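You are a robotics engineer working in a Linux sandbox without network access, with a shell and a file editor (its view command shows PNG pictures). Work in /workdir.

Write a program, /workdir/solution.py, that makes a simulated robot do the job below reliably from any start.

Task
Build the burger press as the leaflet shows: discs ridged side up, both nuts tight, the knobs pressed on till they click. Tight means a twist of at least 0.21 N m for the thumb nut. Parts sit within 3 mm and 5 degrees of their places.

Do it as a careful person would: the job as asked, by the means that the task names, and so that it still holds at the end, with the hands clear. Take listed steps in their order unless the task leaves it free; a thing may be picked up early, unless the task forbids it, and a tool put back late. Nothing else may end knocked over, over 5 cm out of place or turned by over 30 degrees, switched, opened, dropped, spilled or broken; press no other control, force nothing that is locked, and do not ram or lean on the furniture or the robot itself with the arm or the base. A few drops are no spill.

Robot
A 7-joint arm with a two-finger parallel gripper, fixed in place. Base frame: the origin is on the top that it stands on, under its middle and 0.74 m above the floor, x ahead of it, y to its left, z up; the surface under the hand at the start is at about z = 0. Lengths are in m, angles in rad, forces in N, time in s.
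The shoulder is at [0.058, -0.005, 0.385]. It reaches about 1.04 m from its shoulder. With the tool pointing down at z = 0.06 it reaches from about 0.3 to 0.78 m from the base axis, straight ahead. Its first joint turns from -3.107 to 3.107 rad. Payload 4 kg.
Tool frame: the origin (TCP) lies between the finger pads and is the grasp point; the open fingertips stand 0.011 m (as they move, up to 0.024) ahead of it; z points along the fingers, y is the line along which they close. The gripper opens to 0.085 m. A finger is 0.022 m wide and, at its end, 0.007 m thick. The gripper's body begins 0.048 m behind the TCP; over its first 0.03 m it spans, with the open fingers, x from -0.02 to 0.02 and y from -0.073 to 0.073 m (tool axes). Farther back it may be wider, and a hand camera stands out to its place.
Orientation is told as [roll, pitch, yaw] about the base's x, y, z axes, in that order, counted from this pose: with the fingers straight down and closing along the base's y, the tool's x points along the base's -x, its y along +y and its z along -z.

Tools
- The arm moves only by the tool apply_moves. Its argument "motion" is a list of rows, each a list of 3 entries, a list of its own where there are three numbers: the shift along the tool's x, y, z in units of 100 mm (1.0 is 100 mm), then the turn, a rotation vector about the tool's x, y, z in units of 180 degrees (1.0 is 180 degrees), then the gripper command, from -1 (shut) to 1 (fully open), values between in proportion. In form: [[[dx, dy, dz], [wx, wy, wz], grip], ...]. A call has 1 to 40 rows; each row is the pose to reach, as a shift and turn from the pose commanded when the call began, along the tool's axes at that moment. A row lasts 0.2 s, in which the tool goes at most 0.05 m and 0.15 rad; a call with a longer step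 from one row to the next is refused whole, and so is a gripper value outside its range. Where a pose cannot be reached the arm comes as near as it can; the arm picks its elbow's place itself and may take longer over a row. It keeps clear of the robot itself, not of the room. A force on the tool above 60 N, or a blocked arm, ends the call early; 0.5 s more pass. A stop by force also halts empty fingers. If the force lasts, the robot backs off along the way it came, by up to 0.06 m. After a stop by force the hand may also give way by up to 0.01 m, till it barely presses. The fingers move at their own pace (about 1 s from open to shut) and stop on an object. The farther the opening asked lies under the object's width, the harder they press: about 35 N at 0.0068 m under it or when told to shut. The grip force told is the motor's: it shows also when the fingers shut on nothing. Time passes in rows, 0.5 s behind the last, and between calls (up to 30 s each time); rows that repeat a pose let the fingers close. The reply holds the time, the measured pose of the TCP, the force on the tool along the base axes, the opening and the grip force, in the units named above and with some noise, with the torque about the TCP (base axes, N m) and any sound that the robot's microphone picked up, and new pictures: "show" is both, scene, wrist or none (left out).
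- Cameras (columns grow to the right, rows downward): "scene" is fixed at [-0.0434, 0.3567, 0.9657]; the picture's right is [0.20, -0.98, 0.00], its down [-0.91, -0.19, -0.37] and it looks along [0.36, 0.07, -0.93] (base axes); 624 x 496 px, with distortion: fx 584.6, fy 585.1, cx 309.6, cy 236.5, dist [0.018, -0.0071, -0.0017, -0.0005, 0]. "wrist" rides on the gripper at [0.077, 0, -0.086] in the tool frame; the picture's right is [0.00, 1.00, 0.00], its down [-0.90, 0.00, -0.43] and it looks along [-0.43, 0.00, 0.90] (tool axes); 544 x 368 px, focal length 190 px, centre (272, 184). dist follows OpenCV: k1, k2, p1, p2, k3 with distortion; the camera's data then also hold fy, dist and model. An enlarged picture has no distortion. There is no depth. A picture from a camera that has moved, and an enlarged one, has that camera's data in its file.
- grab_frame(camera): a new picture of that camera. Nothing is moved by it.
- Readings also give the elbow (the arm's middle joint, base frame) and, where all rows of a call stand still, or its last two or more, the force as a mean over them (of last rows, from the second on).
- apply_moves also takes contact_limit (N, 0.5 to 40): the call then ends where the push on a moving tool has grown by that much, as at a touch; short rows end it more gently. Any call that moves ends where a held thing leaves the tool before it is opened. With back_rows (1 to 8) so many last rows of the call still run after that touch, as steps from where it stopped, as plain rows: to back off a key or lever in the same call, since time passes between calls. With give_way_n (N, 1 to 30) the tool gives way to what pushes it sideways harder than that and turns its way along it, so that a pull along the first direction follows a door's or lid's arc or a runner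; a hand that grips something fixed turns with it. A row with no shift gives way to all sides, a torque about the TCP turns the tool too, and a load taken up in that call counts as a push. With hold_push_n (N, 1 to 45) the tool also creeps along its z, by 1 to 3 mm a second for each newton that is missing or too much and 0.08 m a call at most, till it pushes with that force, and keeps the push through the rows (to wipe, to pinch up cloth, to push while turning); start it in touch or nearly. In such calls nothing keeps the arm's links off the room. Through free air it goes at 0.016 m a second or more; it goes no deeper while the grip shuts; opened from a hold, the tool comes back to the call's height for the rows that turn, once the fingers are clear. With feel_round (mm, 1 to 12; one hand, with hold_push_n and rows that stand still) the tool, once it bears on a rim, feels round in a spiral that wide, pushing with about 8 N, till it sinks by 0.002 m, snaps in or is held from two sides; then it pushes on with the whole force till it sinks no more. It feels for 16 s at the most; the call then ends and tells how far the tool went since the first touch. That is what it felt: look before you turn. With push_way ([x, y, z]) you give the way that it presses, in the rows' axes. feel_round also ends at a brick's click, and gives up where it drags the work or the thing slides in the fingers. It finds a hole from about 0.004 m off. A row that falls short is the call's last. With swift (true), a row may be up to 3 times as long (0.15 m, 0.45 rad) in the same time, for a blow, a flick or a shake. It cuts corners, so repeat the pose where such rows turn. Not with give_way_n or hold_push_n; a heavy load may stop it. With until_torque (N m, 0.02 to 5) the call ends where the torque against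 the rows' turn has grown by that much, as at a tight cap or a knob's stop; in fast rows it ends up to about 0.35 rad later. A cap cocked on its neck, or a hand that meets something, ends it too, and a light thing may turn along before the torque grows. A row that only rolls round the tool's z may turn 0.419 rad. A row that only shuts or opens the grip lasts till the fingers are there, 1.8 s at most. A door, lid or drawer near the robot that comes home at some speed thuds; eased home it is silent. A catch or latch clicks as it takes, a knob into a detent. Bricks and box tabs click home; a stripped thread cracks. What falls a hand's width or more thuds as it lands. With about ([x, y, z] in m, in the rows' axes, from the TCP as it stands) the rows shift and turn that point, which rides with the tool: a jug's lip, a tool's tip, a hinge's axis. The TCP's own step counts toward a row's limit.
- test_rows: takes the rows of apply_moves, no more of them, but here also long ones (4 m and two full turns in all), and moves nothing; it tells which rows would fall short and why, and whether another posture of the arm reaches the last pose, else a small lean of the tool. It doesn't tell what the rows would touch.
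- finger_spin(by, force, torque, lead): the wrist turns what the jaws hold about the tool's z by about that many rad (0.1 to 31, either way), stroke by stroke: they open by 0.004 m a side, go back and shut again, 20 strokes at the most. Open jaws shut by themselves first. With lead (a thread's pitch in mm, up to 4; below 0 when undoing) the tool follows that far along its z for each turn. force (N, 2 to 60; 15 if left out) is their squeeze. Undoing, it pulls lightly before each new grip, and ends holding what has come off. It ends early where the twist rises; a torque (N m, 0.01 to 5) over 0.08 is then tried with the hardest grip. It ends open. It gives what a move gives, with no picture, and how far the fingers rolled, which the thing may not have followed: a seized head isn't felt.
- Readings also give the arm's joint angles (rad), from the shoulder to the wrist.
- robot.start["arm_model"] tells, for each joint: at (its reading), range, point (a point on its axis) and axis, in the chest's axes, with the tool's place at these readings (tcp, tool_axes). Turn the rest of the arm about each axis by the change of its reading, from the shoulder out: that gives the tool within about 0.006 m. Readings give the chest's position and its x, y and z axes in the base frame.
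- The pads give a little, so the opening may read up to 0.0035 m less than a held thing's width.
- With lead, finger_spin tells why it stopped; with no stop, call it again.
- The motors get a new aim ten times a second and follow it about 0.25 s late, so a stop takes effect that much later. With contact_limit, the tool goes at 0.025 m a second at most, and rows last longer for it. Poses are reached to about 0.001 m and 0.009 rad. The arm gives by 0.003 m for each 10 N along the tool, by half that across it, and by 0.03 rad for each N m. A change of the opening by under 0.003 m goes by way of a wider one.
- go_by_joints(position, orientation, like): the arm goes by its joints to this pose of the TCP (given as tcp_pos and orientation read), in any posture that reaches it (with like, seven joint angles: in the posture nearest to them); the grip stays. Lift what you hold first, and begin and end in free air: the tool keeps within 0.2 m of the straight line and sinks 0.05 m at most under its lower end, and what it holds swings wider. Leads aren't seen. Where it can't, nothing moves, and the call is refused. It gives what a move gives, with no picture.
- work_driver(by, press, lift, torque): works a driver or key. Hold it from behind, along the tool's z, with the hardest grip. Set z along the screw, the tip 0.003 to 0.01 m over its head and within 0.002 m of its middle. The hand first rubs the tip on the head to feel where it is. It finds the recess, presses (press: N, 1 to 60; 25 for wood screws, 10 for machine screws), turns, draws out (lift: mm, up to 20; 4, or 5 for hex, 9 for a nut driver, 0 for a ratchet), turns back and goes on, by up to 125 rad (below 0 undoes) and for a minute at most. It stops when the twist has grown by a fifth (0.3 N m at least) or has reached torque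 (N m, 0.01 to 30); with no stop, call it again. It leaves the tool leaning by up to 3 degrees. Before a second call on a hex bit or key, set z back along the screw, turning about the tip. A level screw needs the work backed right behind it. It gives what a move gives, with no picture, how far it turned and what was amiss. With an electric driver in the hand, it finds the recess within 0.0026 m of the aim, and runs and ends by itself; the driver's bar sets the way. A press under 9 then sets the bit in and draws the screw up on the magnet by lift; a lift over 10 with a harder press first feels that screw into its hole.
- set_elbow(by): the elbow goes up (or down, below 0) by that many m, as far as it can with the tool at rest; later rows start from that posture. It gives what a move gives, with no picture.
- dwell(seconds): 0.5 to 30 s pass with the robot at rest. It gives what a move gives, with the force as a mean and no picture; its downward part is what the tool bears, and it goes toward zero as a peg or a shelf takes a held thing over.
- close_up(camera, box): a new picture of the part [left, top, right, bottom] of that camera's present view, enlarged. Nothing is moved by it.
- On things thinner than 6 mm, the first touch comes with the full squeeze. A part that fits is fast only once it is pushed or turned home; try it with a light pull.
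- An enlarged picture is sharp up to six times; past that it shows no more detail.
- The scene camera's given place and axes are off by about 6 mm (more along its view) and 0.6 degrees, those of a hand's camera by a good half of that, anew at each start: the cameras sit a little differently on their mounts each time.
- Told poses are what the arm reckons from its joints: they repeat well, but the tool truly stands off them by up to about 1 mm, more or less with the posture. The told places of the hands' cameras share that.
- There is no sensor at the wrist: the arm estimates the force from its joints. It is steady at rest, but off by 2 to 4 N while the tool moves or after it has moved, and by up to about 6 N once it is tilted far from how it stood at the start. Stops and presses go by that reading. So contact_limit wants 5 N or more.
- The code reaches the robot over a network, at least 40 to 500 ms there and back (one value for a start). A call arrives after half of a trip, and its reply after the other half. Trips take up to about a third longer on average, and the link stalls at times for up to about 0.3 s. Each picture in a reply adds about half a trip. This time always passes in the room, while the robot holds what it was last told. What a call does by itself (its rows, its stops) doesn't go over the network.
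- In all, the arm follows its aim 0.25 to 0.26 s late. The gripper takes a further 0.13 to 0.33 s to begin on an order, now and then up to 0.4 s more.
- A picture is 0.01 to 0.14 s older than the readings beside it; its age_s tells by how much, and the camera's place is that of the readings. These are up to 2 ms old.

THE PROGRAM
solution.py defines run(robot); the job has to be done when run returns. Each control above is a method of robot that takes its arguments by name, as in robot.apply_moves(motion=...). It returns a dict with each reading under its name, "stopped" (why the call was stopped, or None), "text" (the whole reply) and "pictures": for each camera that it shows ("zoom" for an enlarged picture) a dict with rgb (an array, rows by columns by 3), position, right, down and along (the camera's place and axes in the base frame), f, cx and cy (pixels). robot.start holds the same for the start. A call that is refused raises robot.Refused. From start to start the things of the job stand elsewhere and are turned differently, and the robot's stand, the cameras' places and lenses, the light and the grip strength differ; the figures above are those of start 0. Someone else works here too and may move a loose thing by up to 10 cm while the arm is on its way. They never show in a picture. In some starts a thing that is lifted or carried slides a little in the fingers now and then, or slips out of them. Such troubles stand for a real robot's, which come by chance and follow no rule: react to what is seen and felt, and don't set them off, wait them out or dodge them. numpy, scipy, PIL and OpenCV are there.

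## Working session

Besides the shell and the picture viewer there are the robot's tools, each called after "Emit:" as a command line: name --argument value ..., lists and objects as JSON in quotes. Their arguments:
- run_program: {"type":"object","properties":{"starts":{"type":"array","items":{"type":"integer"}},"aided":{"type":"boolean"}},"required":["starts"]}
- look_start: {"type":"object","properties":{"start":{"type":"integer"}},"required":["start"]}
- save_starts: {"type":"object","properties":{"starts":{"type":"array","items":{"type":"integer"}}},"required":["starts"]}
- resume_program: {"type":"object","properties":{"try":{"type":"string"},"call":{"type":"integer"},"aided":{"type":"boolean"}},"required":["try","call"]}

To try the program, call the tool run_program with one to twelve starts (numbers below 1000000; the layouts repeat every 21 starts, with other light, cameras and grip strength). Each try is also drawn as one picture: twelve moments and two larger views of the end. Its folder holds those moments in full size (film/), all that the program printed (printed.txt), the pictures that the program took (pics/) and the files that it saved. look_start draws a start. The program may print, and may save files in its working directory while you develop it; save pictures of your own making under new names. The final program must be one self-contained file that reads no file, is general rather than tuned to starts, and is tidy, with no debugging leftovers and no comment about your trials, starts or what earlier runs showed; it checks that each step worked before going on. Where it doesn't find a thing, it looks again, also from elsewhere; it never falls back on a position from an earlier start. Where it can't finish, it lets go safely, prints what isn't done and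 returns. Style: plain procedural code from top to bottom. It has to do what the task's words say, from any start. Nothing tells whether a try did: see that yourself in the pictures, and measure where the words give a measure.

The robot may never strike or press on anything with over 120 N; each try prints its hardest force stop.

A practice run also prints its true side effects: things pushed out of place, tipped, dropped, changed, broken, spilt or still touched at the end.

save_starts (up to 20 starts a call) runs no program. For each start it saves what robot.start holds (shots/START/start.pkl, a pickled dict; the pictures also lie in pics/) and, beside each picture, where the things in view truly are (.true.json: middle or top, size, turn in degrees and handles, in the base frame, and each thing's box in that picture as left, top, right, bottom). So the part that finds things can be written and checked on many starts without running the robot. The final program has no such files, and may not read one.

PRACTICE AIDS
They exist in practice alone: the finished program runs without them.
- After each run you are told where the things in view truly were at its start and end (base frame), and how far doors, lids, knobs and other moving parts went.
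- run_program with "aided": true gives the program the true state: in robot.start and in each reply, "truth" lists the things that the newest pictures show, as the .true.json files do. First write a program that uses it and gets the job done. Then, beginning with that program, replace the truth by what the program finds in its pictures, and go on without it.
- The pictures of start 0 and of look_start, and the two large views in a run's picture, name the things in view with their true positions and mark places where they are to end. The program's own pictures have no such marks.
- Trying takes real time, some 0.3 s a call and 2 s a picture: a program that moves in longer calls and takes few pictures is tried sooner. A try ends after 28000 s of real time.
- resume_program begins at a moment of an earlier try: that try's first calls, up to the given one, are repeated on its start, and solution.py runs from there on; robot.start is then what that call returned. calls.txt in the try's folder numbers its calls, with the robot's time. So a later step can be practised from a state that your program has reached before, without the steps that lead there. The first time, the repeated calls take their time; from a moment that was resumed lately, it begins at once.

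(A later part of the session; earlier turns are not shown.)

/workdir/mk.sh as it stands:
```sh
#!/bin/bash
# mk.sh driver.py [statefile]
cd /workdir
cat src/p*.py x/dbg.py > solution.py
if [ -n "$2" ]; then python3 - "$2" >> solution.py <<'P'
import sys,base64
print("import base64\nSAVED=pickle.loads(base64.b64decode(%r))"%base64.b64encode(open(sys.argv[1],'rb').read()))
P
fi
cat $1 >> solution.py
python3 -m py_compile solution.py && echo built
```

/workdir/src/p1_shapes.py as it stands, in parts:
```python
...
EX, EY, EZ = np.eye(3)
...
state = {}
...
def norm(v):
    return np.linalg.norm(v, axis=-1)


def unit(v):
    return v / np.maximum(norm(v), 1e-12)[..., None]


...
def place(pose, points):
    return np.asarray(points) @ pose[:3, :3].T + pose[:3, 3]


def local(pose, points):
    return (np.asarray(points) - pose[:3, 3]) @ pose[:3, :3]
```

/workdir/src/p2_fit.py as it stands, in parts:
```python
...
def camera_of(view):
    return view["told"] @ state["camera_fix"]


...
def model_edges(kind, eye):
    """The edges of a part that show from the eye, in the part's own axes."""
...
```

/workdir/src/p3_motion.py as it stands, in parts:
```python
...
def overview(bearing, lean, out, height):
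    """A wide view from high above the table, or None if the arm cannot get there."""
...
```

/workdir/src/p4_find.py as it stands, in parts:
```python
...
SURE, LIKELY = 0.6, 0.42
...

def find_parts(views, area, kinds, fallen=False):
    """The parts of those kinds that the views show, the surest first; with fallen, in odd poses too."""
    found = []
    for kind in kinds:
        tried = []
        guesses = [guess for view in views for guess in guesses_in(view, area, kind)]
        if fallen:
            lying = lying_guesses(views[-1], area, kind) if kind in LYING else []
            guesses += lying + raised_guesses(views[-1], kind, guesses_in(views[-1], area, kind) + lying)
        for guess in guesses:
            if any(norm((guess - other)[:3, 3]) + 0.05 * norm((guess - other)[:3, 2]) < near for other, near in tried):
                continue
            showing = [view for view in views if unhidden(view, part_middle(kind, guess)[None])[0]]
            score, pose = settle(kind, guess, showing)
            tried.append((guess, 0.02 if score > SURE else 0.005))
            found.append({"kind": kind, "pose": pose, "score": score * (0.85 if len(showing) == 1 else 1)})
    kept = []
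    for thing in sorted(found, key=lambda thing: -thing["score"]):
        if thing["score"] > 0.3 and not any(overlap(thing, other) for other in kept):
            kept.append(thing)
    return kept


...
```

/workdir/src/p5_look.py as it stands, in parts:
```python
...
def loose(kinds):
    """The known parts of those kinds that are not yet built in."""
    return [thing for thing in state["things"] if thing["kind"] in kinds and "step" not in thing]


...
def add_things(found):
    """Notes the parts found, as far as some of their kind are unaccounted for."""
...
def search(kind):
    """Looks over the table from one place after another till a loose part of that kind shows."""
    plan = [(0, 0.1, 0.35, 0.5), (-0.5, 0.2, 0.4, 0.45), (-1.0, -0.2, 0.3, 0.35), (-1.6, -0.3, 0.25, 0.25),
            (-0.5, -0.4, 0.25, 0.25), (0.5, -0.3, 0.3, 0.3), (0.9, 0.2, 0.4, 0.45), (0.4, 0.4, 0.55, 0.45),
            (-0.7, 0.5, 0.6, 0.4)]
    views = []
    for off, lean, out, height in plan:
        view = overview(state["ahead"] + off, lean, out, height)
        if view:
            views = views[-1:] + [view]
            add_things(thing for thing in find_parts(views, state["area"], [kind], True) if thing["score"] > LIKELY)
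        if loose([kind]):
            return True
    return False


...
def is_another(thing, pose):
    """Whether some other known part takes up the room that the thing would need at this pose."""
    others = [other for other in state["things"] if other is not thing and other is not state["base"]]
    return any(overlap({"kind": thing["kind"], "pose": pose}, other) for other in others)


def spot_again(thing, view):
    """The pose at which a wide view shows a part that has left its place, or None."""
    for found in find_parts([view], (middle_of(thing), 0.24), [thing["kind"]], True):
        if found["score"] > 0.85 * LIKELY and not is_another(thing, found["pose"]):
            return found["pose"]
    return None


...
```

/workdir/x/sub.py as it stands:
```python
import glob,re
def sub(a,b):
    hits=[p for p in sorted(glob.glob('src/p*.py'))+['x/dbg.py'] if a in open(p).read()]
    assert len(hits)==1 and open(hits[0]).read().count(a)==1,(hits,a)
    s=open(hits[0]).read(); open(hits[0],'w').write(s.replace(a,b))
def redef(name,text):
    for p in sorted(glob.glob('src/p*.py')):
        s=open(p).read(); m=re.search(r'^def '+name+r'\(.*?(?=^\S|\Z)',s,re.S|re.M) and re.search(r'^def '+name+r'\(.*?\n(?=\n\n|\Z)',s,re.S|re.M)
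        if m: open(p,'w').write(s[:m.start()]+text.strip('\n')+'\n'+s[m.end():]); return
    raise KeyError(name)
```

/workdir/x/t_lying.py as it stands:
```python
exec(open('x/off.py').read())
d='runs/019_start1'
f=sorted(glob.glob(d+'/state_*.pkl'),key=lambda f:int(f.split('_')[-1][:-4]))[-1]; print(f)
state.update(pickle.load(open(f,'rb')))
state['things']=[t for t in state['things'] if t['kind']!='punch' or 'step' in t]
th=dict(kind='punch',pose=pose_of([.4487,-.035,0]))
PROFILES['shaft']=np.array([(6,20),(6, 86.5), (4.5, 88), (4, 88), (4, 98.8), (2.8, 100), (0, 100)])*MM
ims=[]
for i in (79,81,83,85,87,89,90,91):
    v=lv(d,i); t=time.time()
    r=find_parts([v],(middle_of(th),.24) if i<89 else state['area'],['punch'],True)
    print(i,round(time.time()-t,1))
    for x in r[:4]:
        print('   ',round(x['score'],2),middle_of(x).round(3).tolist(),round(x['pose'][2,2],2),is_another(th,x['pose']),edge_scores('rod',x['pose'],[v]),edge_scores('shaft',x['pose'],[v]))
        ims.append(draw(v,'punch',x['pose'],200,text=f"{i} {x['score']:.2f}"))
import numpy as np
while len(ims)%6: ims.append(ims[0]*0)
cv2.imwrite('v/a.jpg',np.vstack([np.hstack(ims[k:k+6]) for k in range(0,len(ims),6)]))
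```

View /workdir/v/a.jpg

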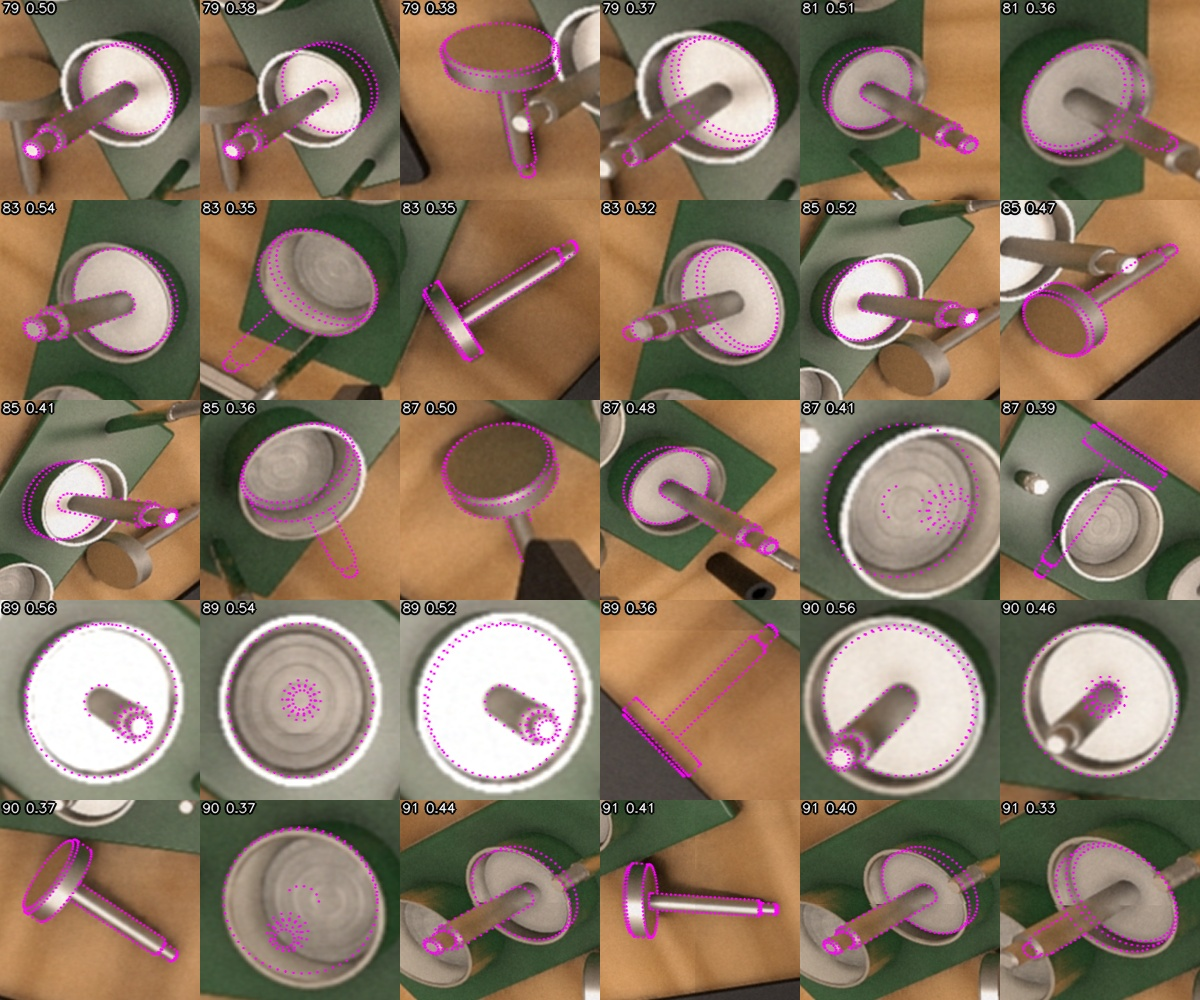

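```bash
cd /workdir && export OMP_NUM_THREADS=1 OPENBLAS_NUM_THREADS=1 && python3 - <<'E'
exec(open('x/sub.py').read())
sub('''def find_parts(views, area, kinds, fallen=False):''','''def own_share(kind, pose, view):
    """The share of a part's edges that do not fall on those of the parts already built in."""
    eye, rays = camera_of(view)[:3, 3], []
    for name, at in [(kind, pose)] + [(thing["kind"], thing["pose"]) for thing in state["things"] if "step" in thing]:
        rays.append(unit(place(at, model_edges(name, local(at, eye))[:, :3]) - eye))
    nearest = (rays[0] @ np.vstack([EZ] + rays[1:]).T).max(1)
    return np.mean(nearest < np.cos(0.0015 / norm(pose[:3, 3] - eye)))


def find_parts(views, area, kinds, fallen=False):''')
sub('''            tried.append((guess, 0.02 if score > SURE else 0.005))
''','''            score *= max([own_share(kind, pose, view) for view in showing], default=0)
            tried.append((guess, 0.02 if score > SURE else 0.005))
''')
sub('''        if found["score"] > 0.85 * LIKELY and not is_another(thing, found["pose"]):''','''        if not is_another(thing, found["pose"]):''')
E
python3 x/t_lying.py; cat x/t_parts.py
```

```text
runs/019_start1/state_248.pkl
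79 4.9
    0.32 [0.339, -0.034, 0.022] -0.24 False [0.182] [0.303]
81 4.6
83 3.0
    0.35 [0.334, -0.035, 0.022] -0.23 False [0.206] [0.436]
85 4.9
    0.43 [0.334, -0.03, 0.016] -0.24 False [0.268] [0.339]
87 4.7
    0.5 [0.335, -0.03, 0.017] -0.24 False [0.321] [0.291]
    0.33 [0.475, 0.008, 0.02] -0.2 True [0.163] [0.182]
89 5.6
    0.36 [0.423, 0.099, 0.023] -0.26 False [0.132] [0.141]
    0.33 [0.437, -0.043, 0.067] -0.11 False [0.121] [0.146]
    0.32 [0.394, 0.07, 0.022] -0.26 False [0.083] [0.062]
    0.32 [0.435, -0.051, 0.037] -0.11 True [0.093] [0.133]
90 6.5
    0.37 [0.334, -0.031, 0.017] -0.24 False [0.179] [0.415]
    0.31 [0.515, -0.112, 0.023] -0.13 False [0.12] [0.128]
    0.3 [0.374, -0.102, 0.093] -0.35 False [0.09] [0.068]
91 5.0
    0.41 [0.334, -0.031, 0.018] -0.25 False [0.204] [0.362]
exec(open('x/off.py').read())
from multiprocessing import Pool
cv2.setNumThreads(1)
KINDS=['disc','ring','punch','sleeve','bridge','nut','knob']
def one(s):
    d,wide,T,out=load(s); fix,got=pickle.load(open(f'x/cache/fine{s}.pkl','rb')); state['camera_fix']=fix
    state.update(pickle.load(open(f'x/cache/room{s}.pkl','rb')))
    W=[lv(d,i) for i in wide]; t0=time.time()
    F=find_parts(W,state['area'],KINDS); txt=f'{s:2d} '; used=[]
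    for k in KINDS:
        txt+=k[:2]+':'
        for t in T:
            if NAMES.get(t['name'])==k:
                m=[f for f in F if f['kind']==k and norm(part_middle(k,f['pose'])-t['centre'])<.015]
                if not m: txt+='MISS,'; continue
                f=m[0]; used.append(id(f)); e=norm(part_middle(k,f['pose'])-t['centre'])*1e3; tl=np.degrees(angle_between(f['pose'][:3,2],EZ))
                txt+=f"{f['score']*100:.0f}"+(f'({e:.0f}mm)' if e>4 else '')+(f"[{tl:.0f}/{t['tilt']}]" if abs(tl-t['tilt'])>12 else '')+','
        txt+=' '
    txt+=' FP '+' '.join(f"{f['kind'][:2]}{f['score']*100:.0f}"+(str(f['pose'][:2,3].round(2)) if f['score']>.4 else '') for f in [f for f in F if id(f) not in used][:5])
    return txt+f' {time.time()-t0:.0f}s'
if __name__=='__main__':
    for l in Pool(2).map(one,[int(a) for a in sys.argv[1:]] or range(21)): print(l)
```

```bash
cd /workdir && export OMP_NUM_THREADS=1 OPENBLAS_NUM_THREADS=1 && python3 - <<'E'
exec(open('x/sub.py').read())
sub('''    views = []
    for off, lean, out, height in plan:
        view = overview(state["ahead"] + off, lean, out, height)
        if view:
            views = views[-1:] + [view]
            add_things(thing for thing in find_parts(views, state["area"], [kind], True) if thing["score"] > LIKELY)
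        if loose([kind]):
            return True
    return False
''','''    views, found = [], []
    for off, lean, out, height in plan:
        view = overview(state["ahead"] + off, lean, out, height)
        if view:
            views = views[-1:] + [view]
            found += find_parts(views, state["area"], [kind], True)
            add_things(thing for thing in found if thing["score"] > LIKELY)
        if loose([kind]):
            return True
    add_things(sorted(found, key=lambda thing: -thing["score"]))
    return bool(loose([kind]))
''')
E
timeout 500 python3 x/t_parts.py; ./mk.sh x/none.py
```

```text
 0 di:57(5mm),58, ri:60,64, pu:57,61, sl:63,66, br:69, nu:54,60, kn:57,62,  FP  13s
 1 di:53,57, ri:58,59, pu:52,57, sl:52,59, br:57(7mm), nu:59,56, kn:52,57,  FP  28s
 2 di:60,63, ri:72,69, pu:75,68, sl:66,66, br:57, nu:74,46, kn:63,64,  FP  18s
 3 di:55,63, ri:67,60, pu:66,67, sl:73,67, br:67, nu:69(4mm),52, kn:64,70,  FP  16s
 4 di:65,61, ri:66,69, pu:73,73, sl:72,74, br:73, nu:72,57, kn:70,75,  FP  18s
 5 di:60,60, ri:70,73, pu:73,72, sl:74,76, br:82, nu:61,77, kn:77,75,  FP  21s
 6 di:64,64, ri:78,82, pu:78,72, sl:75,80, br:81, nu:80,66, kn:71,73,  FP  13s
 7 di:63,61, ri:68,70, pu:73,73, sl:67,76, br:83, nu:81,65, kn:66,73,  FP sl32 sl31 16s
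 8 di:65,66, ri:59,69, pu:73,74, sl:72,78, br:77, nu:71,82, kn:72,68,  FP  17s
 9 di:63,64, ri:75,76, pu:60,75, sl:75,74, br:84, nu:74,76, kn:59,72,  FP sl37 18s
10 di:65,73, ri:72,73, pu:66,74, sl:77,66, br:76, nu:65,81, kn:60,82,  FP br40[ 0.02 -0.27] sl31 17s
11 di:70,67, ri:80,79, pu:80,76, sl:73,77, br:94, nu:66,73, kn:67,75,  FP  17s
12 di:57,59, ri:59,58, pu:68,65, sl:60,71, br:70, nu:70,67, kn:47,53,  FP  19s
13 di:61,57, ri:68,70, pu:69,67, sl:75,72, br:78, nu:64,80, kn:67,61,  FP sl34 14s
14 di:49,60, ri:55,54, pu:51,54, sl:73,68, br:68, nu:67,60, kn:57,67,  FP  22s
15 di:58,59, ri:63,62, pu:70,64, sl:57,66, br:77, nu:52,61, kn:53,63,  FP  17s
16 di:58,49, ri:61,60, pu:64,65(4mm), sl:46(12mm),MISS, br:MISS, nu:56(7mm),80, kn:71,42(7mm),  FP sl50[ 0.37 -0.08] sl40 sl37 7s
17 di:69,55, ri:67,64, pu:71,65, sl:61,60, br:84, nu:64,60, kn:65,67,  FP  11s
18 di:54,54, ri:62,64, pu:71,73, sl:60,70, br:75, nu:67,64, kn:45(9mm),  FP sl51[0.82 0.6 ] sl34 17s
19 di:59(7mm),52(6mm), ri:68(5mm),65(5mm), pu:54(5mm),52, sl:67(5mm),64, br:73(4mm), nu:72(4mm),74(5mm), kn:72,66(4mm),  FP  15s
20 di:60,60, ri:73,74, pu:73,77, sl:77,80, br:80, nu:72,71, kn:73,52,  FP sl36 17s
built
```

Emit:
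run_program --starts '[1,2,6,11,12,13,14,15,16,17,18,20]' --aided true

```text
start 1: the program ran to its end; ended at 391 s after 338 calls; force stops 0; side effects: none; picture: runs/021_start1/film.png
truly, at the start (base frame, m): press base middle [0.449, -0.036, 0.051], turned -124.0 degrees; ridged disc middle [0.441, 0.136, 0.006], turned 15.0 degrees; mould ring middle [0.286, 0.015, 0.023], turned 175.0 degrees; press punch middle [0.24, 0.302, 0.054], turned 43.0 degrees; spacer sleeve middle [0.496, -0.347, 0.024], turned -99.0 degrees; ridged disc middle [0.222, -0.068, 0.006], turned 3.0 degrees; mould ring middle [0.303, 0.124, 0.026], turned -45.0 degrees; press punch middle [0.301, 0.244, 0.058], turned -163.0 degrees; spacer sleeve middle [0.337, -0.151, 0.024], turned -176.0 degrees; press bridge middle [0.701, -0.132, 0.021], turned -131.0 degrees; thumb nut middle [0.701, -0.313, 0.017], turned 38.0 degrees; punch knob middle [0.646, -0.385, 0.023], turned 92.0 degrees; thumb nut middle [0.748, -0.335, 0.017], turned -163.0 degrees; punch knob middle [0.419, -0.248, 0.015], turned 24.0 degrees; press leaflet middle [0.634, 0.167, 0.133], turned -45.0 degrees; pump stand middle [0.422, 0.387, 0.05], turned -45.0 degrees
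truly, at the end (base frame, m): press base middle [0.449, -0.036, 0.051], turned -124.0 degrees; mould ring middle [0.471, -0.001, 0.038], turned -112.0 degrees; press punch middle [0.471, -0.001, 0.082], turned -36.0 degrees; spacer sleeve middle [0.504, 0.048, 0.044], turned 0.0 degrees; mould ring middle [0.427, -0.07, 0.038], turned -18.0 degrees; press punch middle [0.427, -0.07, 0.082], turned -149.0 degrees; spacer sleeve middle [0.393, -0.119, 0.044], turned -141.0 degrees; press bridge middle [0.705, -0.136, 0.019], turned -131.0 degrees; thumb nut middle [0.701, -0.313, 0.017], turned 38.0 degrees; punch knob middle [0.646, -0.385, 0.023], turned 92.0 degrees; thumb nut middle [0.748, -0.335, 0.017], turned -163.0 degrees; punch knob middle [0.419, -0.248, 0.015], turned 24.0 degrees; press parts board middle [0.671, -0.25, 0.009], turned -42.0 degrees; press leaflet middle [0.634, 0.167, 0.133], turned -45.0 degrees
Not done: bridge, nut, nut, knob, knob

start 2: the program ran to its end; ended at 1317 s after 616 calls; force stops 0; side effects: none; picture: runs/021_start2/film.png
truly, at the start (base frame, m): press base middle [0.39, -0.033, 0.051], turned -50.0 degrees; ridged disc middle [0.468, 0.084, 0.006], turned 126.0 degrees; mould ring middle [0.272, 0.15, 0.026], turned 156.0 degrees; press punch middle [0.238, 0.302, 0.058], turned -65.0 degrees; spacer sleeve middle [0.723, -0.012, 0.024], turned 102.0 degrees; ridged disc middle [0.241, -0.051, 0.006], turned -40.0 degrees; mould ring middle [0.326, -0.163, 0.018], turned 133.0 degrees; press punch middle [0.331, 0.223, 0.058], turned -45.0 degrees; spacer sleeve middle [0.585, -0.138, 0.032], turned -144.0 degrees; press bridge middle [0.724, -0.119, 0.014], turned -130.0 degrees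; thumb nut middle [0.566, -0.015, 0.009], turned -148.0 degrees; punch knob middle [0.735, -0.047, 0.015], turned 43.0 degrees; thumb nut middle [0.753, -0.281, 0.014], turned -134.0 degrees; punch knob middle [0.505, -0.421, 0.015], turned -94.0 degrees; press leaflet middle [0.585, 0.203, 0.133], turned -45.0 degrees; pump stand middle [0.387, 0.422, 0.05], turned -45.0 degrees
truly, at the end (base frame, m): press base middle [0.39, -0.033, 0.051], turned -50.0 degrees; mould ring middle [0.416, -0.064, 0.038], turned 157.0 degrees; press punch middle [0.365, -0.002, 0.082], turned -177.0 degrees; mould ring middle [0.365, -0.001, 0.038], turned 122.0 degrees; press punch middle [0.416, -0.064, 0.082], turned -129.0 degrees; press bridge middle [0.39, -0.033, 0.074], turned 130.0 degrees; thumb nut middle [0.454, -0.11, 0.089], turned 143.0 degrees; punch knob middle [0.365, -0.002, 0.135], turned 160.0 degrees; thumb nut middle [0.326, 0.043, 0.089], turned 160.0 degrees; punch knob middle [0.416, -0.064, 0.135], turned -102.0 degrees; press leaflet middle [0.585, 0.203, 0.133], turned -45.0 degrees; mould board middle [0.235, 0.192, 0.004], turned -45.0 degrees; press parts board middle [0.62, -0.2, 0.009], turned -45.0 degrees
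The burger press is built.

start 6: the program ran to its end; ended at 1369 s after 595 calls; force stops 0; side effects: none; picture: runs/021_start6/film.png
truly, at the start (base frame, m): press base middle [0.326, 0.129, 0.051], turned 90.0 degrees; ridged disc middle [0.212, 0.142, 0.006], turned -68.0 degrees; mould ring middle [-0.014, 0.295, 0.026], turned 141.0 degrees; press punch middle [0.005, 0.404, 0.058], turned -167.0 degrees; spacer sleeve middle [0.543, 0.255, 0.032], turned -177.0 degrees; ridged disc middle [0.438, 0.064, 0.006], turned 178.0 degrees; mould ring middle [0.096, 0.295, 0.026], turned 145.0 degrees; press punch middle [0.22, 0.377, 0.05], turned 139.0 degrees; spacer sleeve middle [0.494, 0.048, 0.024], turned 176.0 degrees; press bridge middle [0.543, 0.401, 0.022], turned -178.0 degrees; thumb nut middle [0.715, 0.039, 0.009], turned 98.0 degrees; punch knob middle [0.626, 0.302, 0.023], turned 39.0 degrees; thumb nut middle [0.731, 0.404, 0.017], turned 139.0 degrees; punch knob middle [0.82, 0.238, 0.015], turned -116.0 degrees; press parts board middle [0.63, 0.297, 0.009], turned 0.0 degrees; press leaflet middle [0.35, 0.554, 0.133], turned 2.0 degrees
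truly, at the end (base frame, m): press base middle [0.326, 0.129, 0.051], turned 90.0 degrees; mould ring middle [0.326, 0.169, 0.038], turned -44.0 degrees; press punch middle [0.325, 0.087, 0.082], turned -173.0 degrees; spacer sleeve middle [0.326, 0.228, 0.044], turned -112.0 degrees; mould ring middle [0.325, 0.087, 0.038], turned 154.0 degrees; press punch middle [0.326, 0.169, 0.082], turned 157.0 degrees; press bridge middle [0.326, 0.128, 0.074], turned -90.0 degrees; thumb nut middle [0.325, 0.029, 0.089], turned 167.0 degrees; punch knob middle [0.325, 0.087, 0.135], turned 95.0 degrees; thumb nut middle [0.326, 0.229, 0.089], turned 165.0 degrees; punch knob middle [0.326, 0.169, 0.135], turned -167.0 degrees; mould board middle [0.075, 0.296, 0.004], turned 0.0 degrees; press leaflet middle [0.35, 0.554, 0.133], turned 2.0 degrees; press parts board middle [0.63, 0.297, 0.009], turned 0.0 degrees
The burger press is built.

start 11: the program ran to its end; ended at 1190 s after 511 calls; force stops 0; side effects: none; picture: runs/021_start11/film.png
truly, at the start (base frame, m): press base middle [0.381, 0.035, 0.051], turned -136.0 degrees; ridged disc middle [0.586, 0.286, 0.014], turned -135.0 degrees; mould ring middle [0.649, 0.222, 0.026], turned -135.0 degrees; press punch middle [0.751, 0.188, 0.058], turned 138.0 degrees; spacer sleeve middle [0.159, -0.314, 0.032], turned 43.0 degrees; ridged disc middle [0.416, 0.236, 0.006], turned -120.0 degrees; mould ring middle [0.527, 0.169, 0.026], turned -154.0 degrees; press punch middle [0.594, 0.1, 0.058], turned -169.0 degrees; spacer sleeve middle [0.299, -0.1, 0.032], turned 70.0 degrees; press bridge middle [0.474, -0.03, 0.006], turned -124.0 degrees; thumb nut middle [0.129,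 -0.279, 0.017], turned 151.0 degrees; punch knob middle [0.156, -0.1, 0.023], turned -84.0 degrees; thumb nut middle [0.236, -0.258, 0.017], turned 169.0 degrees; punch knob middle [0.377, -0.307, 0.015], turned -70.0 degrees; press leaflet middle [0.627, -0.173, 0.133], turned -134.0 degrees; press parts board middle [0.223, -0.195, 0.009], turned -135.0 degrees
truly, at the end (base frame, m): press base middle [0.381, 0.035, 0.051], turned -136.0 degrees; mould ring middle [0.351, 0.006, 0.038], turned -110.0 degrees; press punch middle [0.351, 0.006, 0.082], turned 169.0 degrees; spacer sleeve middle [0.453, 0.105, 0.044], turned 153.0 degrees; mould ring middle [0.411, 0.065, 0.038], turned -132.0 degrees; press punch middle [0.411, 0.065, 0.082], turned -142.0 degrees; spacer sleeve middle [0.31, -0.035, 0.044], turned 14.0 degrees; press bridge middle [0.381, 0.035, 0.074], turned -136.0 degrees; thumb nut middle [0.453, 0.105, 0.089], turned -111.0 degrees; punch knob middle [0.411, 0.065, 0.135], turned 30.0 degrees; thumb nut middle [0.31, -0.035, 0.089], turned -105.0 degrees; punch knob middle [0.351, 0.006, 0.135], turned 7.0 degrees; mould board middle [0.617, 0.189, 0.004], turned -135.0 degrees; press leaflet middle [0.627, -0.173, 0.133], turned -134.0 degrees; press parts board middle [0.223, -0.195, 0.009], turned -135.0 degrees
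The burger press is built.

start 12: the program ran to its end; ended at 1123 s after 604 calls; force stops 0; side effects: none; picture: runs/021_start12/film.png
truly, at the start (base frame, m): press base middle [0.365, -0.096, 0.051], turned 170.0 degrees; ridged disc middle [0.174, 0.123, 0.014], turned -43.0 degrees; mould ring middle [0.214, 0.199, 0.026], turned -73.0 degrees; press punch middle [0.299, 0.277, 0.058], turned 34.0 degrees; spacer sleeve middle [0.578, -0.437, 0.024], turned 170.0 degrees; ridged disc middle [0.553, -0.028, 0.006], turned 146.0 degrees; mould ring middle [0.406, 0.1, 0.018], turned 161.0 degrees; press punch middle [0.29, 0.141, 0.058], turned -157.0 degrees; spacer sleeve middle [0.451, -0.235, 0.024], turned 159.0 degrees; press bridge middle [0.719, -0.172, 0.024], turned -45.0 degrees; thumb nut middle [0.506, -0.247, 0.017], turned -29.0 degrees; punch knob middle [0.783, -0.033, 0.015], turned 135.0 degrees; thumb nut middle [0.608, -0.15, 0.017], turned 5.0 degrees; punch knob middle [0.714, -0.459, 0.015], turned 34.0 degrees; press parts board middle [0.655, -0.235, 0.009], turned -45.0 degrees; press leaflet middle [0.62, 0.167, 0.133], turned -45.0 degrees
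truly, at the end (base frame, m): press base middle [0.365, -0.096, 0.051], turned 170.0 degrees; mould ring middle [0.405, -0.104, 0.038], turned -40.0 degrees; press punch middle [0.406, -0.104, 0.082], turned -28.0 degrees; spacer sleeve middle [0.266, -0.078, 0.044], turned -56.0 degrees; mould ring middle [0.323, -0.088, 0.038], turned 128.0 degrees; press punch middle [0.324, -0.088, 0.082], turned 158.0 degrees; press bridge middle [0.364, -0.096, 0.074], turned -10.0 degrees; thumb nut middle [0.463, -0.114, 0.089], turned -11.0 degrees; punch knob middle [0.406, -0.104, 0.135], turned 161.0 degrees; thumb nut middle [0.266, -0.078, 0.089], turned -20.0 degrees; punch knob middle [0.324, -0.088, 0.135], turned -92.0 degrees; mould board middle [0.269, 0.157, 0.004], turned -43.0 degrees; press leaflet middle [0.62, 0.167, 0.133], turned -45.0 degrees
The burger press is built.

start 13: the program ran to its end; ended at 1150 s after 691 calls; force stops 0; side effects: none; picture: runs/021_start13/film.png
truly, at the start (base frame, m): press base middle [0.391, 0.027, 0.051], turned -132.0 degrees; ridged disc middle [0.53, -0.036, 0.006], turned -14.0 degrees; mould ring middle [0.657, 0.21, 0.026], turned -141.0 degrees; press punch middle [0.73, 0.156, 0.058], turned 112.0 degrees; spacer sleeve middle [0.284, 0.073, 0.024], turned -157.0 degrees; ridged disc middle [0.52, 0.221, 0.014], turned -135.0 degrees; mould ring middle [0.584, 0.157, 0.026], turned -135.0 degrees; press punch middle [0.646, 0.083, 0.058], turned -1.0 degrees; spacer sleeve middle [0.408, -0.136, 0.024], turned 82.0 degrees; press bridge middle [0.225, -0.327, 0.022], turned 27.0 degrees; thumb nut middle [0.148, -0.072, 0.012], turned 89.0 degrees; punch knob middle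 [0.219, -0.033, 0.023], turned -115.0 degrees; thumb nut middle [0.077, -0.297, 0.009], turned 172.0 degrees; punch knob middle [0.165, -0.173, 0.023], turned -159.0 degrees; mould board middle [0.617, 0.19, 0.004], turned -135.0 degrees
truly, at the end (base frame, m): press base middle [0.391, 0.027, 0.051], turned -132.0 degrees; mould ring middle [0.419, 0.057, 0.038], turned -117.0 degrees; press punch middle [0.363, -0.003, 0.082], turned 146.0 degrees; spacer sleeve middle [0.323, -0.047, 0.044], turned -141.0 degrees; mould ring middle [0.363, -0.003, 0.038], turned -107.0 degrees; press punch middle [0.419, 0.058, 0.082], turned 36.0 degrees; spacer sleeve middle [0.458, 0.101, 0.044], turned 157.0 degrees; press bridge middle [0.391, 0.027, 0.074], turned -132.0 degrees; thumb nut middle [0.458, 0.102, 0.089], turned 98.0 degrees; punch knob middle [0.363, -0.003, 0.135], turned -79.0 degrees; thumb nut middle [0.324, -0.047, 0.089], turned -75.0 degrees; punch knob middle [0.419, 0.058, 0.135], turned -24.0 degrees; press leaflet middle [0.627, -0.16, 0.133], turned -135.0 degrees; mould board middle [0.617, 0.19, 0.004], turned -135.0 degrees; press parts board middle [0.224, -0.196, 0.009], turned -135.0 degrees
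The burger press is built.

start 14: the program ran to its end; ended at 1505 s after 592 calls; force stops 0; side effects: none; picture: runs/021_start14/film.png
truly, at the start (base frame, m): press base middle [0.365, 0.27, 0.051], turned -90.0 degrees; ridged disc middle [0.017, 0.426, 0.011], turned -90.0 degrees; mould ring middle [0.24, 0.183, 0.023], turned 33.0 degrees; press punch middle [0.103, 0.403, 0.058], turned 75.0 degrees; spacer sleeve middle [0.425, 0.092, 0.024], turned -104.0 degrees; ridged disc middle [0.269, 0.422, 0.006], turned 83.0 degrees; mould ring middle [0.221, 0.294, 0.026], turned -103.0 degrees; press punch middle [0.176, 0.392, 0.058], turned 0.0 degrees; spacer sleeve middle [0.773, 0.315, 0.032], turned -136.0 degrees; press bridge middle [0.628, 0.389, 0.023], turned 177.0 degrees; thumb nut middle [0.849, 0.204, 0.009], turned -102.0 degrees; punch knob middle [0.707, 0.282, 0.023], turned 20.0 degrees; thumb nut middle [0.542, 0.172, 0.013], turned 162.0 degrees; punch knob middle [0.659, 0.076, 0.015], turned -79.0 degrees; press leaflet middle [0.383, 0.566, 0.133], turned 1.0 degrees; pump stand middle [0.075, 0.572, 0.05], turned 0.0 degrees
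truly, at the end (base frame, m): press base middle [0.365, 0.27, 0.051], turned -90.0 degrees; mould ring middle [0.365, 0.311, 0.038], turned 106.0 degrees; press punch middle [0.364, 0.311, 0.082], turned 78.0 degrees; mould ring middle [0.365, 0.229, 0.038], turned -75.0 degrees; press punch middle [0.365, 0.23, 0.082], turned 15.0 degrees; press bridge middle [0.365, 0.27, 0.074], turned -90.0 degrees; thumb nut middle [0.366, 0.37, 0.089], turned -29.0 degrees; punch knob middle [0.364, 0.311, 0.135], turned 82.0 degrees; thumb nut middle [0.364, 0.17, 0.089], turned -130.0 degrees; punch knob middle [0.365, 0.23, 0.135], turned 12.0 degrees; press leaflet middle [0.383, 0.566, 0.133], turned 1.0 degrees; mould board middle [0.13, 0.302, 0.004], turned 0.0 degrees; press parts board middle [0.68, 0.297, 0.009], turned 0.0 degrees
The burger press is built.

start 15: the program ran to its end; ended at 1055 s after 566 calls; force stops 0; side effects: none; picture: runs/021_start15/film.png
truly, at the start (base frame, m): press base middle [0.385, 0.262, 0.051], turned -7.0 degrees; ridged disc middle [0.34, 0.128, 0.006], turned 10.0 degrees; mould ring middle [0.084, 0.302, 0.026], turned 0.0 degrees; press punch middle [0.317, 0.396, 0.05], turned -123.0 degrees; spacer sleeve middle [0.86, 0.404, 0.024], turned -129.0 degrees; ridged disc middle [0.421, 0.1, 0.006], turned 87.0 degrees; mould ring middle [0.444, 0.39, 0.018], turned -30.0 degrees; press punch middle [0.242, 0.393, 0.055], turned 109.0 degrees; spacer sleeve middle [0.778, 0.072, 0.024], turned 12.0 degrees; press bridge middle [0.608, 0.228, 0.014], turned -93.0 degrees; thumb nut middle [0.82, 0.148, 0.014], turned -149.0 degrees; punch knob middle [0.766, 0.361, 0.023], turned 44.0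 degrees; thumb nut middle [0.572, 0.424, 0.017], turned 39.0 degrees; punch knob middle [0.684, 0.081, 0.015], turned 58.0 degrees; press leaflet middle [0.37, 0.557, 0.133], turned 0.0 degrees; mould board middle [0.13, 0.302, 0.004], turned 0.0 degrees
truly, at the end (base frame, m): press base middle [0.385, 0.262, 0.051], turned -7.0 degrees; mould ring middle [0.426, 0.257, 0.038], turned -97.0 degrees; press punch middle [0.427, 0.257, 0.082], turned 174.0 degrees; spacer sleeve middle [0.485, 0.25, 0.044], turned -144.0 degrees; mould ring middle [0.345, 0.267, 0.038], turned -81.0 degrees; press punch middle [0.346, 0.268, 0.082], turned 102.0 degrees; press bridge middle [0.386, 0.262, 0.074], turned 173.0 degrees; thumb nut middle [0.286, 0.274, 0.089], turned 102.0 degrees; punch knob middle [0.346, 0.268, 0.135], turned 22.0 degrees; thumb nut middle [0.485, 0.249, 0.089], turned -44.0 degrees; punch knob middle [0.427, 0.257, 0.135], turned 42.0 degrees; press leaflet middle [0.37, 0.557, 0.133], turned 0.0 degrees; mould board middle [0.13, 0.302, 0.004], turned 0.0 degrees; press parts board middle [0.68, 0.297, 0.009], turned 0.0 degrees
The burger press is built.

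start 16: the program did not end by itself; ended at 31 s after 34 calls; force stops 0; side effects: none; picture: runs/021_start16/film.png
truly, at the start (base frame, m): press base middle [0.394, 0.036, 0.051], turned -143.0 degrees; ridged disc middle [0.497, -0.038, 0.006], turned -131.0 degrees; mould ring middle [0.569, 0.027, 0.018], turned 129.0 degrees; press punch middle [0.72, 0.187, 0.058], turned -35.0 degrees; spacer sleeve middle [0.134, -0.18, 0.032], turned -147.0 degrees; ridged disc middle [0.436, -0.091, 0.006], turned -104.0 degrees; mould ring middle [0.355, 0.188, 0.018], turned 47.0 degrees; press punch middle [0.607, 0.198, 0.058], turned 103.0 degrees; spacer sleeve middle [0.347, -0.097, 0.01], turned 115.0 degrees; press bridge middle [0.258, -0.355, 0.014], turned -135.0 degrees; thumb nut middle [0.216, -0.192, 0.017], turned 173.0 degrees; punch knob middle [0.231, 0.077, 0.015], turned -120.0 degrees; thumb nut middle [0.329, 0.123, 0.009], turned 53.0 degrees; punch knob middle [0.235, -0.093, 0.023], turned -85.0 degrees; press leaflet middle [0.627, -0.16, 0.133], turned -135.0 degrees; mould board middle [0.623, 0.203, 0.004], turned -139.0 degrees
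truly, at the end (base frame, m): press base middle [0.394, 0.036, 0.051], turned -143.0 degrees; ridged disc middle [0.497, -0.038, 0.006], turned -131.0 degrees; mould ring middle [0.569, 0.027, 0.018], turned 129.0 degrees; press punch middle [0.72, 0.187, 0.058], turned -35.0 degrees; spacer sleeve middle [0.134, -0.18, 0.032], turned -147.0 degrees; ridged disc middle [0.436, -0.091, 0.006], turned -104.0 degrees; mould ring middle [0.355, 0.188, 0.018], turned 47.0 degrees; press punch middle [0.607, 0.198, 0.058], turned 103.0 degrees; spacer sleeve middle [0.347, -0.097, 0.01], turned 115.0 degrees; press bridge middle [0.258, -0.355, 0.014], turned -135.0 degrees; thumb nut middle [0.216, -0.192, 0.017], turned 173.0 degrees; punch knob middle [0.231, 0.077, 0.015], turned -120.0 degrees; thumb nut middle [0.329, 0.123, 0.009], turned 53.0 degrees; punch knob middle [0.235, -0.093, 0.023], turned -85.0 degrees

start 17: the program ran to its end; ended at 1731 s after 616 calls; force stops 0; side effects: none; picture: runs/021_start17/film.png
truly, at the start (base frame, m): press base middle [0.403, 0.17, 0.051], turned 98.0 degrees; ridged disc middle [0.029, 0.291, 0.013], turned -139.0 degrees; mould ring middle [0.156, 0.325, 0.026], turned -133.0 degrees; press punch middle [0.04, 0.402, 0.058], turned 160.0 degrees; spacer sleeve middle [0.504, 0.23, 0.01], turned 85.0 degrees; ridged disc middle [0.249, 0.295, 0.01], turned 172.0 degrees; mould ring middle [0.271, 0.383, 0.018], turned 108.0 degrees; press punch middle [0.363, 0.384, 0.05], turned -51.0 degrees; spacer sleeve middle [0.714, 0.185, 0.032], turned 10.0 degrees; press bridge middle [0.71, 0.361, 0.014], turned 89.0 degrees; thumb nut middle [0.644, 0.446, 0.009], turned 48.0 degrees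; punch knob middle [0.677, 0.123, 0.015], turned 173.0 degrees; thumb nut middle [0.55, 0.162, 0.013], turned 2.0 degrees; punch knob middle [0.789, 0.316, 0.023], turned 126.0 degrees; press leaflet middle [0.389, 0.562, 0.133], turned 0.0 degrees; mould board middle [0.13, 0.302, 0.004], turned 0.0 degrees
truly, at the end (base frame, m): press base middle [0.403, 0.17, 0.051], turned 98.0 degrees; mould ring middle [0.398, 0.211, 0.038], turned -106.0 degrees; press punch middle [0.397, 0.211, 0.082], turned 165.0 degrees; spacer sleeve middle [0.389, 0.269, 0.044], turned 76.0 degrees; mould ring middle [0.409, 0.129, 0.038], turned 147.0 degrees; press punch middle [0.409, 0.13, 0.082], turned -9.0 degrees; spacer sleeve middle [0.416, 0.072, 0.044], turned 94.0 degrees; press bridge middle [0.403, 0.17, 0.074], turned 98.0 degrees; thumb nut middle [0.389, 0.269, 0.089], turned 60.0 degrees; punch knob middle [0.409, 0.13, 0.135], turned -99.0 degrees; thumb nut middle [0.417, 0.071, 0.089], turned 26.0 degrees; punch knob middle [0.397, 0.211, 0.135], turned -139.0 degrees; press leaflet middle [0.389, 0.562, 0.133], turned 0.0 degrees; mould board middle [0.13, 0.302, 0.004], turned 0.0 degrees; press parts board middle [0.68, 0.297, 0.009], turned 0.0 degrees
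Not done: a nut is down, but its twist could not be felt, a nut is down, but its twist could not be felt

start 18: the program ran to its end; ended at 1166 s after 547 calls; force stops 0; side effects: none; picture: runs/021_start18/film.png
truly, at the start (base frame, m): press base middle [0.316, 0.076, 0.051], turned -53.0 degrees; ridged disc middle [0.586, 0.286, 0.014], turned -135.0 degrees; mould ring middle [0.672, 0.261, 0.026], turned 145.0 degrees; press punch middle [0.725, 0.15, 0.058], turned -82.0 degrees; spacer sleeve middle [0.088, -0.232, 0.032], turned -139.0 degrees; ridged disc middle [0.615, 0.105, 0.014], turned -22.0 degrees; mould ring middle [0.347, 0.3, 0.018], turned -57.0 degrees; press punch middle [0.541, 0.029, 0.05], turned -85.0 degrees; spacer sleeve middle [0.408, -0.069, 0.024], turned 135.0 degrees; press bridge middle [0.28, -0.317, 0.021], turned 24.0 degrees; thumb nut middle [0.181, -0.099, 0.017], turned -85.0 degrees; thumb nut middle [0.394, -0.135, 0.009], turned 35.0 degrees; punch knob middle [0.139, -0.277, 0.023], turned 77.0 degrees
truly, at the end (base frame, m): press base middle [0.316, 0.076, 0.051], turned -53.0 degrees; mould ring middle [0.34, 0.044, 0.038], turned 66.0 degrees; press punch middle [0.34, 0.044, 0.082], turned -154.0 degrees; mould ring middle [0.29, 0.109, 0.038], turned -159.0 degrees; press punch middle [0.291, 0.109, 0.082], turned -149.0 degrees; press bridge middle [0.316, 0.077, 0.074], turned -53.0 degrees; thumb nut middle [0.375, -0.004, 0.089], turned 156.0 degrees; punch knob middle [0.291, 0.109, 0.135], turned 40.0 degrees; thumb nut middle [0.256, 0.157, 0.089], turned 149.0 degrees; punch knob middle [0.34, 0.044, 0.135], turned 92.0 degrees; press parts board middle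 [0.224, -0.196, 0.009], turned -135.0 degrees; mould board middle [0.617, 0.189, 0.004], turned -135.0 degrees
The burger press is built.

start 20: the program ran to its end; ended at 1224 s after 596 calls; force stops 0; side effects: none; picture: runs/021_start20/film.png
truly, at the start (base frame, m): press base middle [0.378, -0.031, 0.051], turned -45.0 degrees; ridged disc middle [0.412, 0.094, 0.006], turned 110.0 degrees; spacer sleeve middle [0.446, -0.357, 0.024], turned -167.0 degrees; ridged disc middle [0.245, 0.077, 0.014], turned -34.0 degrees; mould ring middle [0.335, 0.202, 0.026], turned 161.0 degrees; press punch middle [0.218, -0.031, 0.05], turned -128.0 degrees; spacer sleeve middle [0.504, -0.001, 0.024], turned -168.0 degrees; press bridge middle [0.772, -0.256, 0.017], turned -32.0 degrees; thumb nut middle [0.682, -0.362, 0.009], turned 39.0 degrees; punch knob middle [0.561, -0.234, 0.023], turned -26.0 degrees; thumb nut middle [0.609, -0.144, 0.017], turned 100.0 degrees; punch knob middle [0.715, -0.319, 0.015], turned -148.0 degrees; press parts board middle [0.62, -0.2, 0.009], turned -45.0 degrees
truly, at the end (base frame, m): press base middle [0.378, -0.031, 0.051], turned -45.0 degrees; mould ring middle [0.407, -0.06, 0.038], turned -156.0 degrees; press punch middle [0.407, -0.06, 0.082], turned 100.0 degrees; spacer sleeve middle [0.308, 0.04, 0.044], turned -10.0 degrees; mould ring middle [0.35, -0.002, 0.038], turned 112.0 degrees; press punch middle [0.35, -0.001, 0.082], turned -123.0 degrees; spacer sleeve middle [0.449, -0.101, 0.044], turned 146.0 degrees; press bridge middle [0.378, -0.03, 0.074], turned -45.0 degrees; thumb nut middle [0.449, -0.101, 0.089], turned -45.0 degrees; punch knob middle [0.407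, -0.06, 0.135], turned -53.0 degrees; thumb nut middle [0.307, 0.04, 0.089], turned 34.0 degrees; punch knob middle [0.35, -0.001, 0.135], turned -168.0 degrees; mould board middle [0.235, 0.192, 0.004], turned -45.0 degrees; press leaflet middle [0.636, 0.148, 0.133], turned -44.0 degrees; press parts board middle [0.62, -0.2, 0.009], turned -45.0 degrees
The burger press is built.
```

```bash
cd /workdir; cat runs/021_start16/printed.txt | tail -20; tail -5 runs/021_start16/log.txt | cut -c1-250; cat runs/021_start1/printed.txt; tail -14 runs/021_start1/log.txt | cut -c1-330
```

```text
[2] set_el 0 {'by': 0.3} t=4.5 p=[0.5438,-0.0019,0.3999] o=[0.0,-0.002,-0.002] F=[-0.3,2.0,-1.5] T=[-0.42,-0.14,-0.01] w=0.0853 g=0.1 q=[-0.2,0.4,-0.3,1.3,0.1,1.4,3.0] out of reach, approached as far as the arm can: row 1
[4] apply_ 29  t=11.5 p=[0.3648,-0.1719,0.5604] o=[0.001,0.304,2.63] F=[1.9,0.6,-0.3] T=[-0.06,0.18,0.0] w=0.0853 g=0.0 q=[-0.3,-0.1,0.2,1.5,0.0,1.4,-0.0]
[12] apply_ 6  t=17.1 p=[0.4109,-0.0049,0.56] o=[-0.006,0.094,3.128] F=[1.7,0.5,-1.9] T=[-0.2,0.25,-0.01] w=0.0853 g=0.1 q=[-0.1,0.0,-0.1,1.3,-0.0,1.7,0.0]
[20] apply_ 6  t=22.6 p=[0.369,0.1636,0.5594] o=[0.004,0.098,-2.656] F=[1.7,0.3,0.1] T=[-0.12,0.19,-0.16] w=0.0853 g=0.1 q=[0.2,0.0,-0.3,1.3,0.0,1.7,-0.0]
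[28] apply_ 6  t=28.0 p=[0.2514,0.2923,0.5603] o=[0.001,0.299,-2.152] F=[3.3,0.9,1.9] T=[-0.25,0.41,0.19] w=0.0853 g=0.0 q=[0.3,-0.1,-0.5,1.5,-0.1,1.4,0.1]
Not done: bridge, nut, nut, knob, knob
[331] apply_ 1 {'contact_limit': 9} t=370.1 p=[0.7019,-0.1352,0.0386] o=[-0.206,0.002,-2.29] F=[1.8,-1.9,-0.4] T=[0.37,0.4,0.12] w=0.0485 g=0.0 q=[-0.2,1.4,0.2,0.5,-0.3,1.4,1.2]
[332] apply_ 1  t=372.1 p=[0.7021,-0.1353,0.0389] o=[-0.206,0.002,-2.29] F=[0.9,-2.0,-1.3] T=[0.31,0.23,0.1] w=0.0355 g=40.8 q=[-0.2,1.4,0.2,0.5,-0.3,1.4,1.2]
[333] apply_ 5  t=373.9 p=[0.7061,-0.1393,0.0819] o=[-0.211,-0.002,-2.29] F=[1.2,0.1,-2.7] T=[0.15,0.27,0.14] w=0.0355 g=40.6 q=[-0.2,1.4,0.2,0.4,-0.3,1.5,1.2]
# lift_clear -> True  cpu 0.0 v107
# pick_up bridge<[698.0,-130.8,14.7] z[0.303,-0.265,0.915]> s0.71 -> True  cpu 1.5 v107
# look_in_hand -> True ('bridge<[0.6,-1.0,25.6] z[0.003,0.207,-0.978]>', [0.73, 0.72, 0.73, 0.72, 0.36, 0.14]) cpu 0.1 v108
# put_down -> False  cpu 4.1 v108
# fetch bridge -> False  cpu 5.9 v108
# put_down -> False  cpu 4.2 v108
[335] apply_ 18 {'contact_limit': 8} t=385.4 p=[0.7076,-0.1395,0.039] o=[-0.208,0.0,-2.29] F=[0.9,0.4,-1.8] T=[0.12,0.41,0.07] w=0.0355 g=41.1 q=[-0.2,1.5,0.2,0.4,-0.3,1.5,1.2] stopped in row 12: the force on the tool changed by as much as was asked; the commanded pose now lies on the row's line, as far along as the tool got
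[336] apply_ 1  t=386.9 p=[0.7064,-0.1394,0.039] o=[-0.208,0.0,-2.29] F=[0.3,-0.7,0.6] T=[0.34,0.3,0.04] w=0.0461 g=0.0 q=[-0.2,1.4,0.2,0.4,-0.3,1.5,1.2]
[337] apply_ 4  t=388.4 p=[0.7145,-0.1462,0.088] o=[-0.206,0.002,-2.29] F=[-0.2,0.0,0.4] T=[0.03,0.08,-0.08] w=0.0461 g=0.0 q=[-0.2,1.4,0.2,0.3,-0.3,1.6,1.2]
# let_go -> bridge<[703.2,-134.9,14.1] z[0.306,-0.264,0.915]>  cpu 0.0 v108
[338] apply_ 6  t=391.2 p=[0.7135,-0.1456,0.1995] o=[-0.206,0.002,-2.29] F=[-1.1,-1.5,0.8] T=[0.29,-0.22,-0.12] w=0.0461 g=0.0 q=[-0.3,1.4,0.2,0.0,-0.3,1.9,1.1] out of reach, approached as far as the arm can: row 4 (row 4: joint 4 at its end (1 is at the shoulder); short by 0.04 m and 0.0 rad)
```

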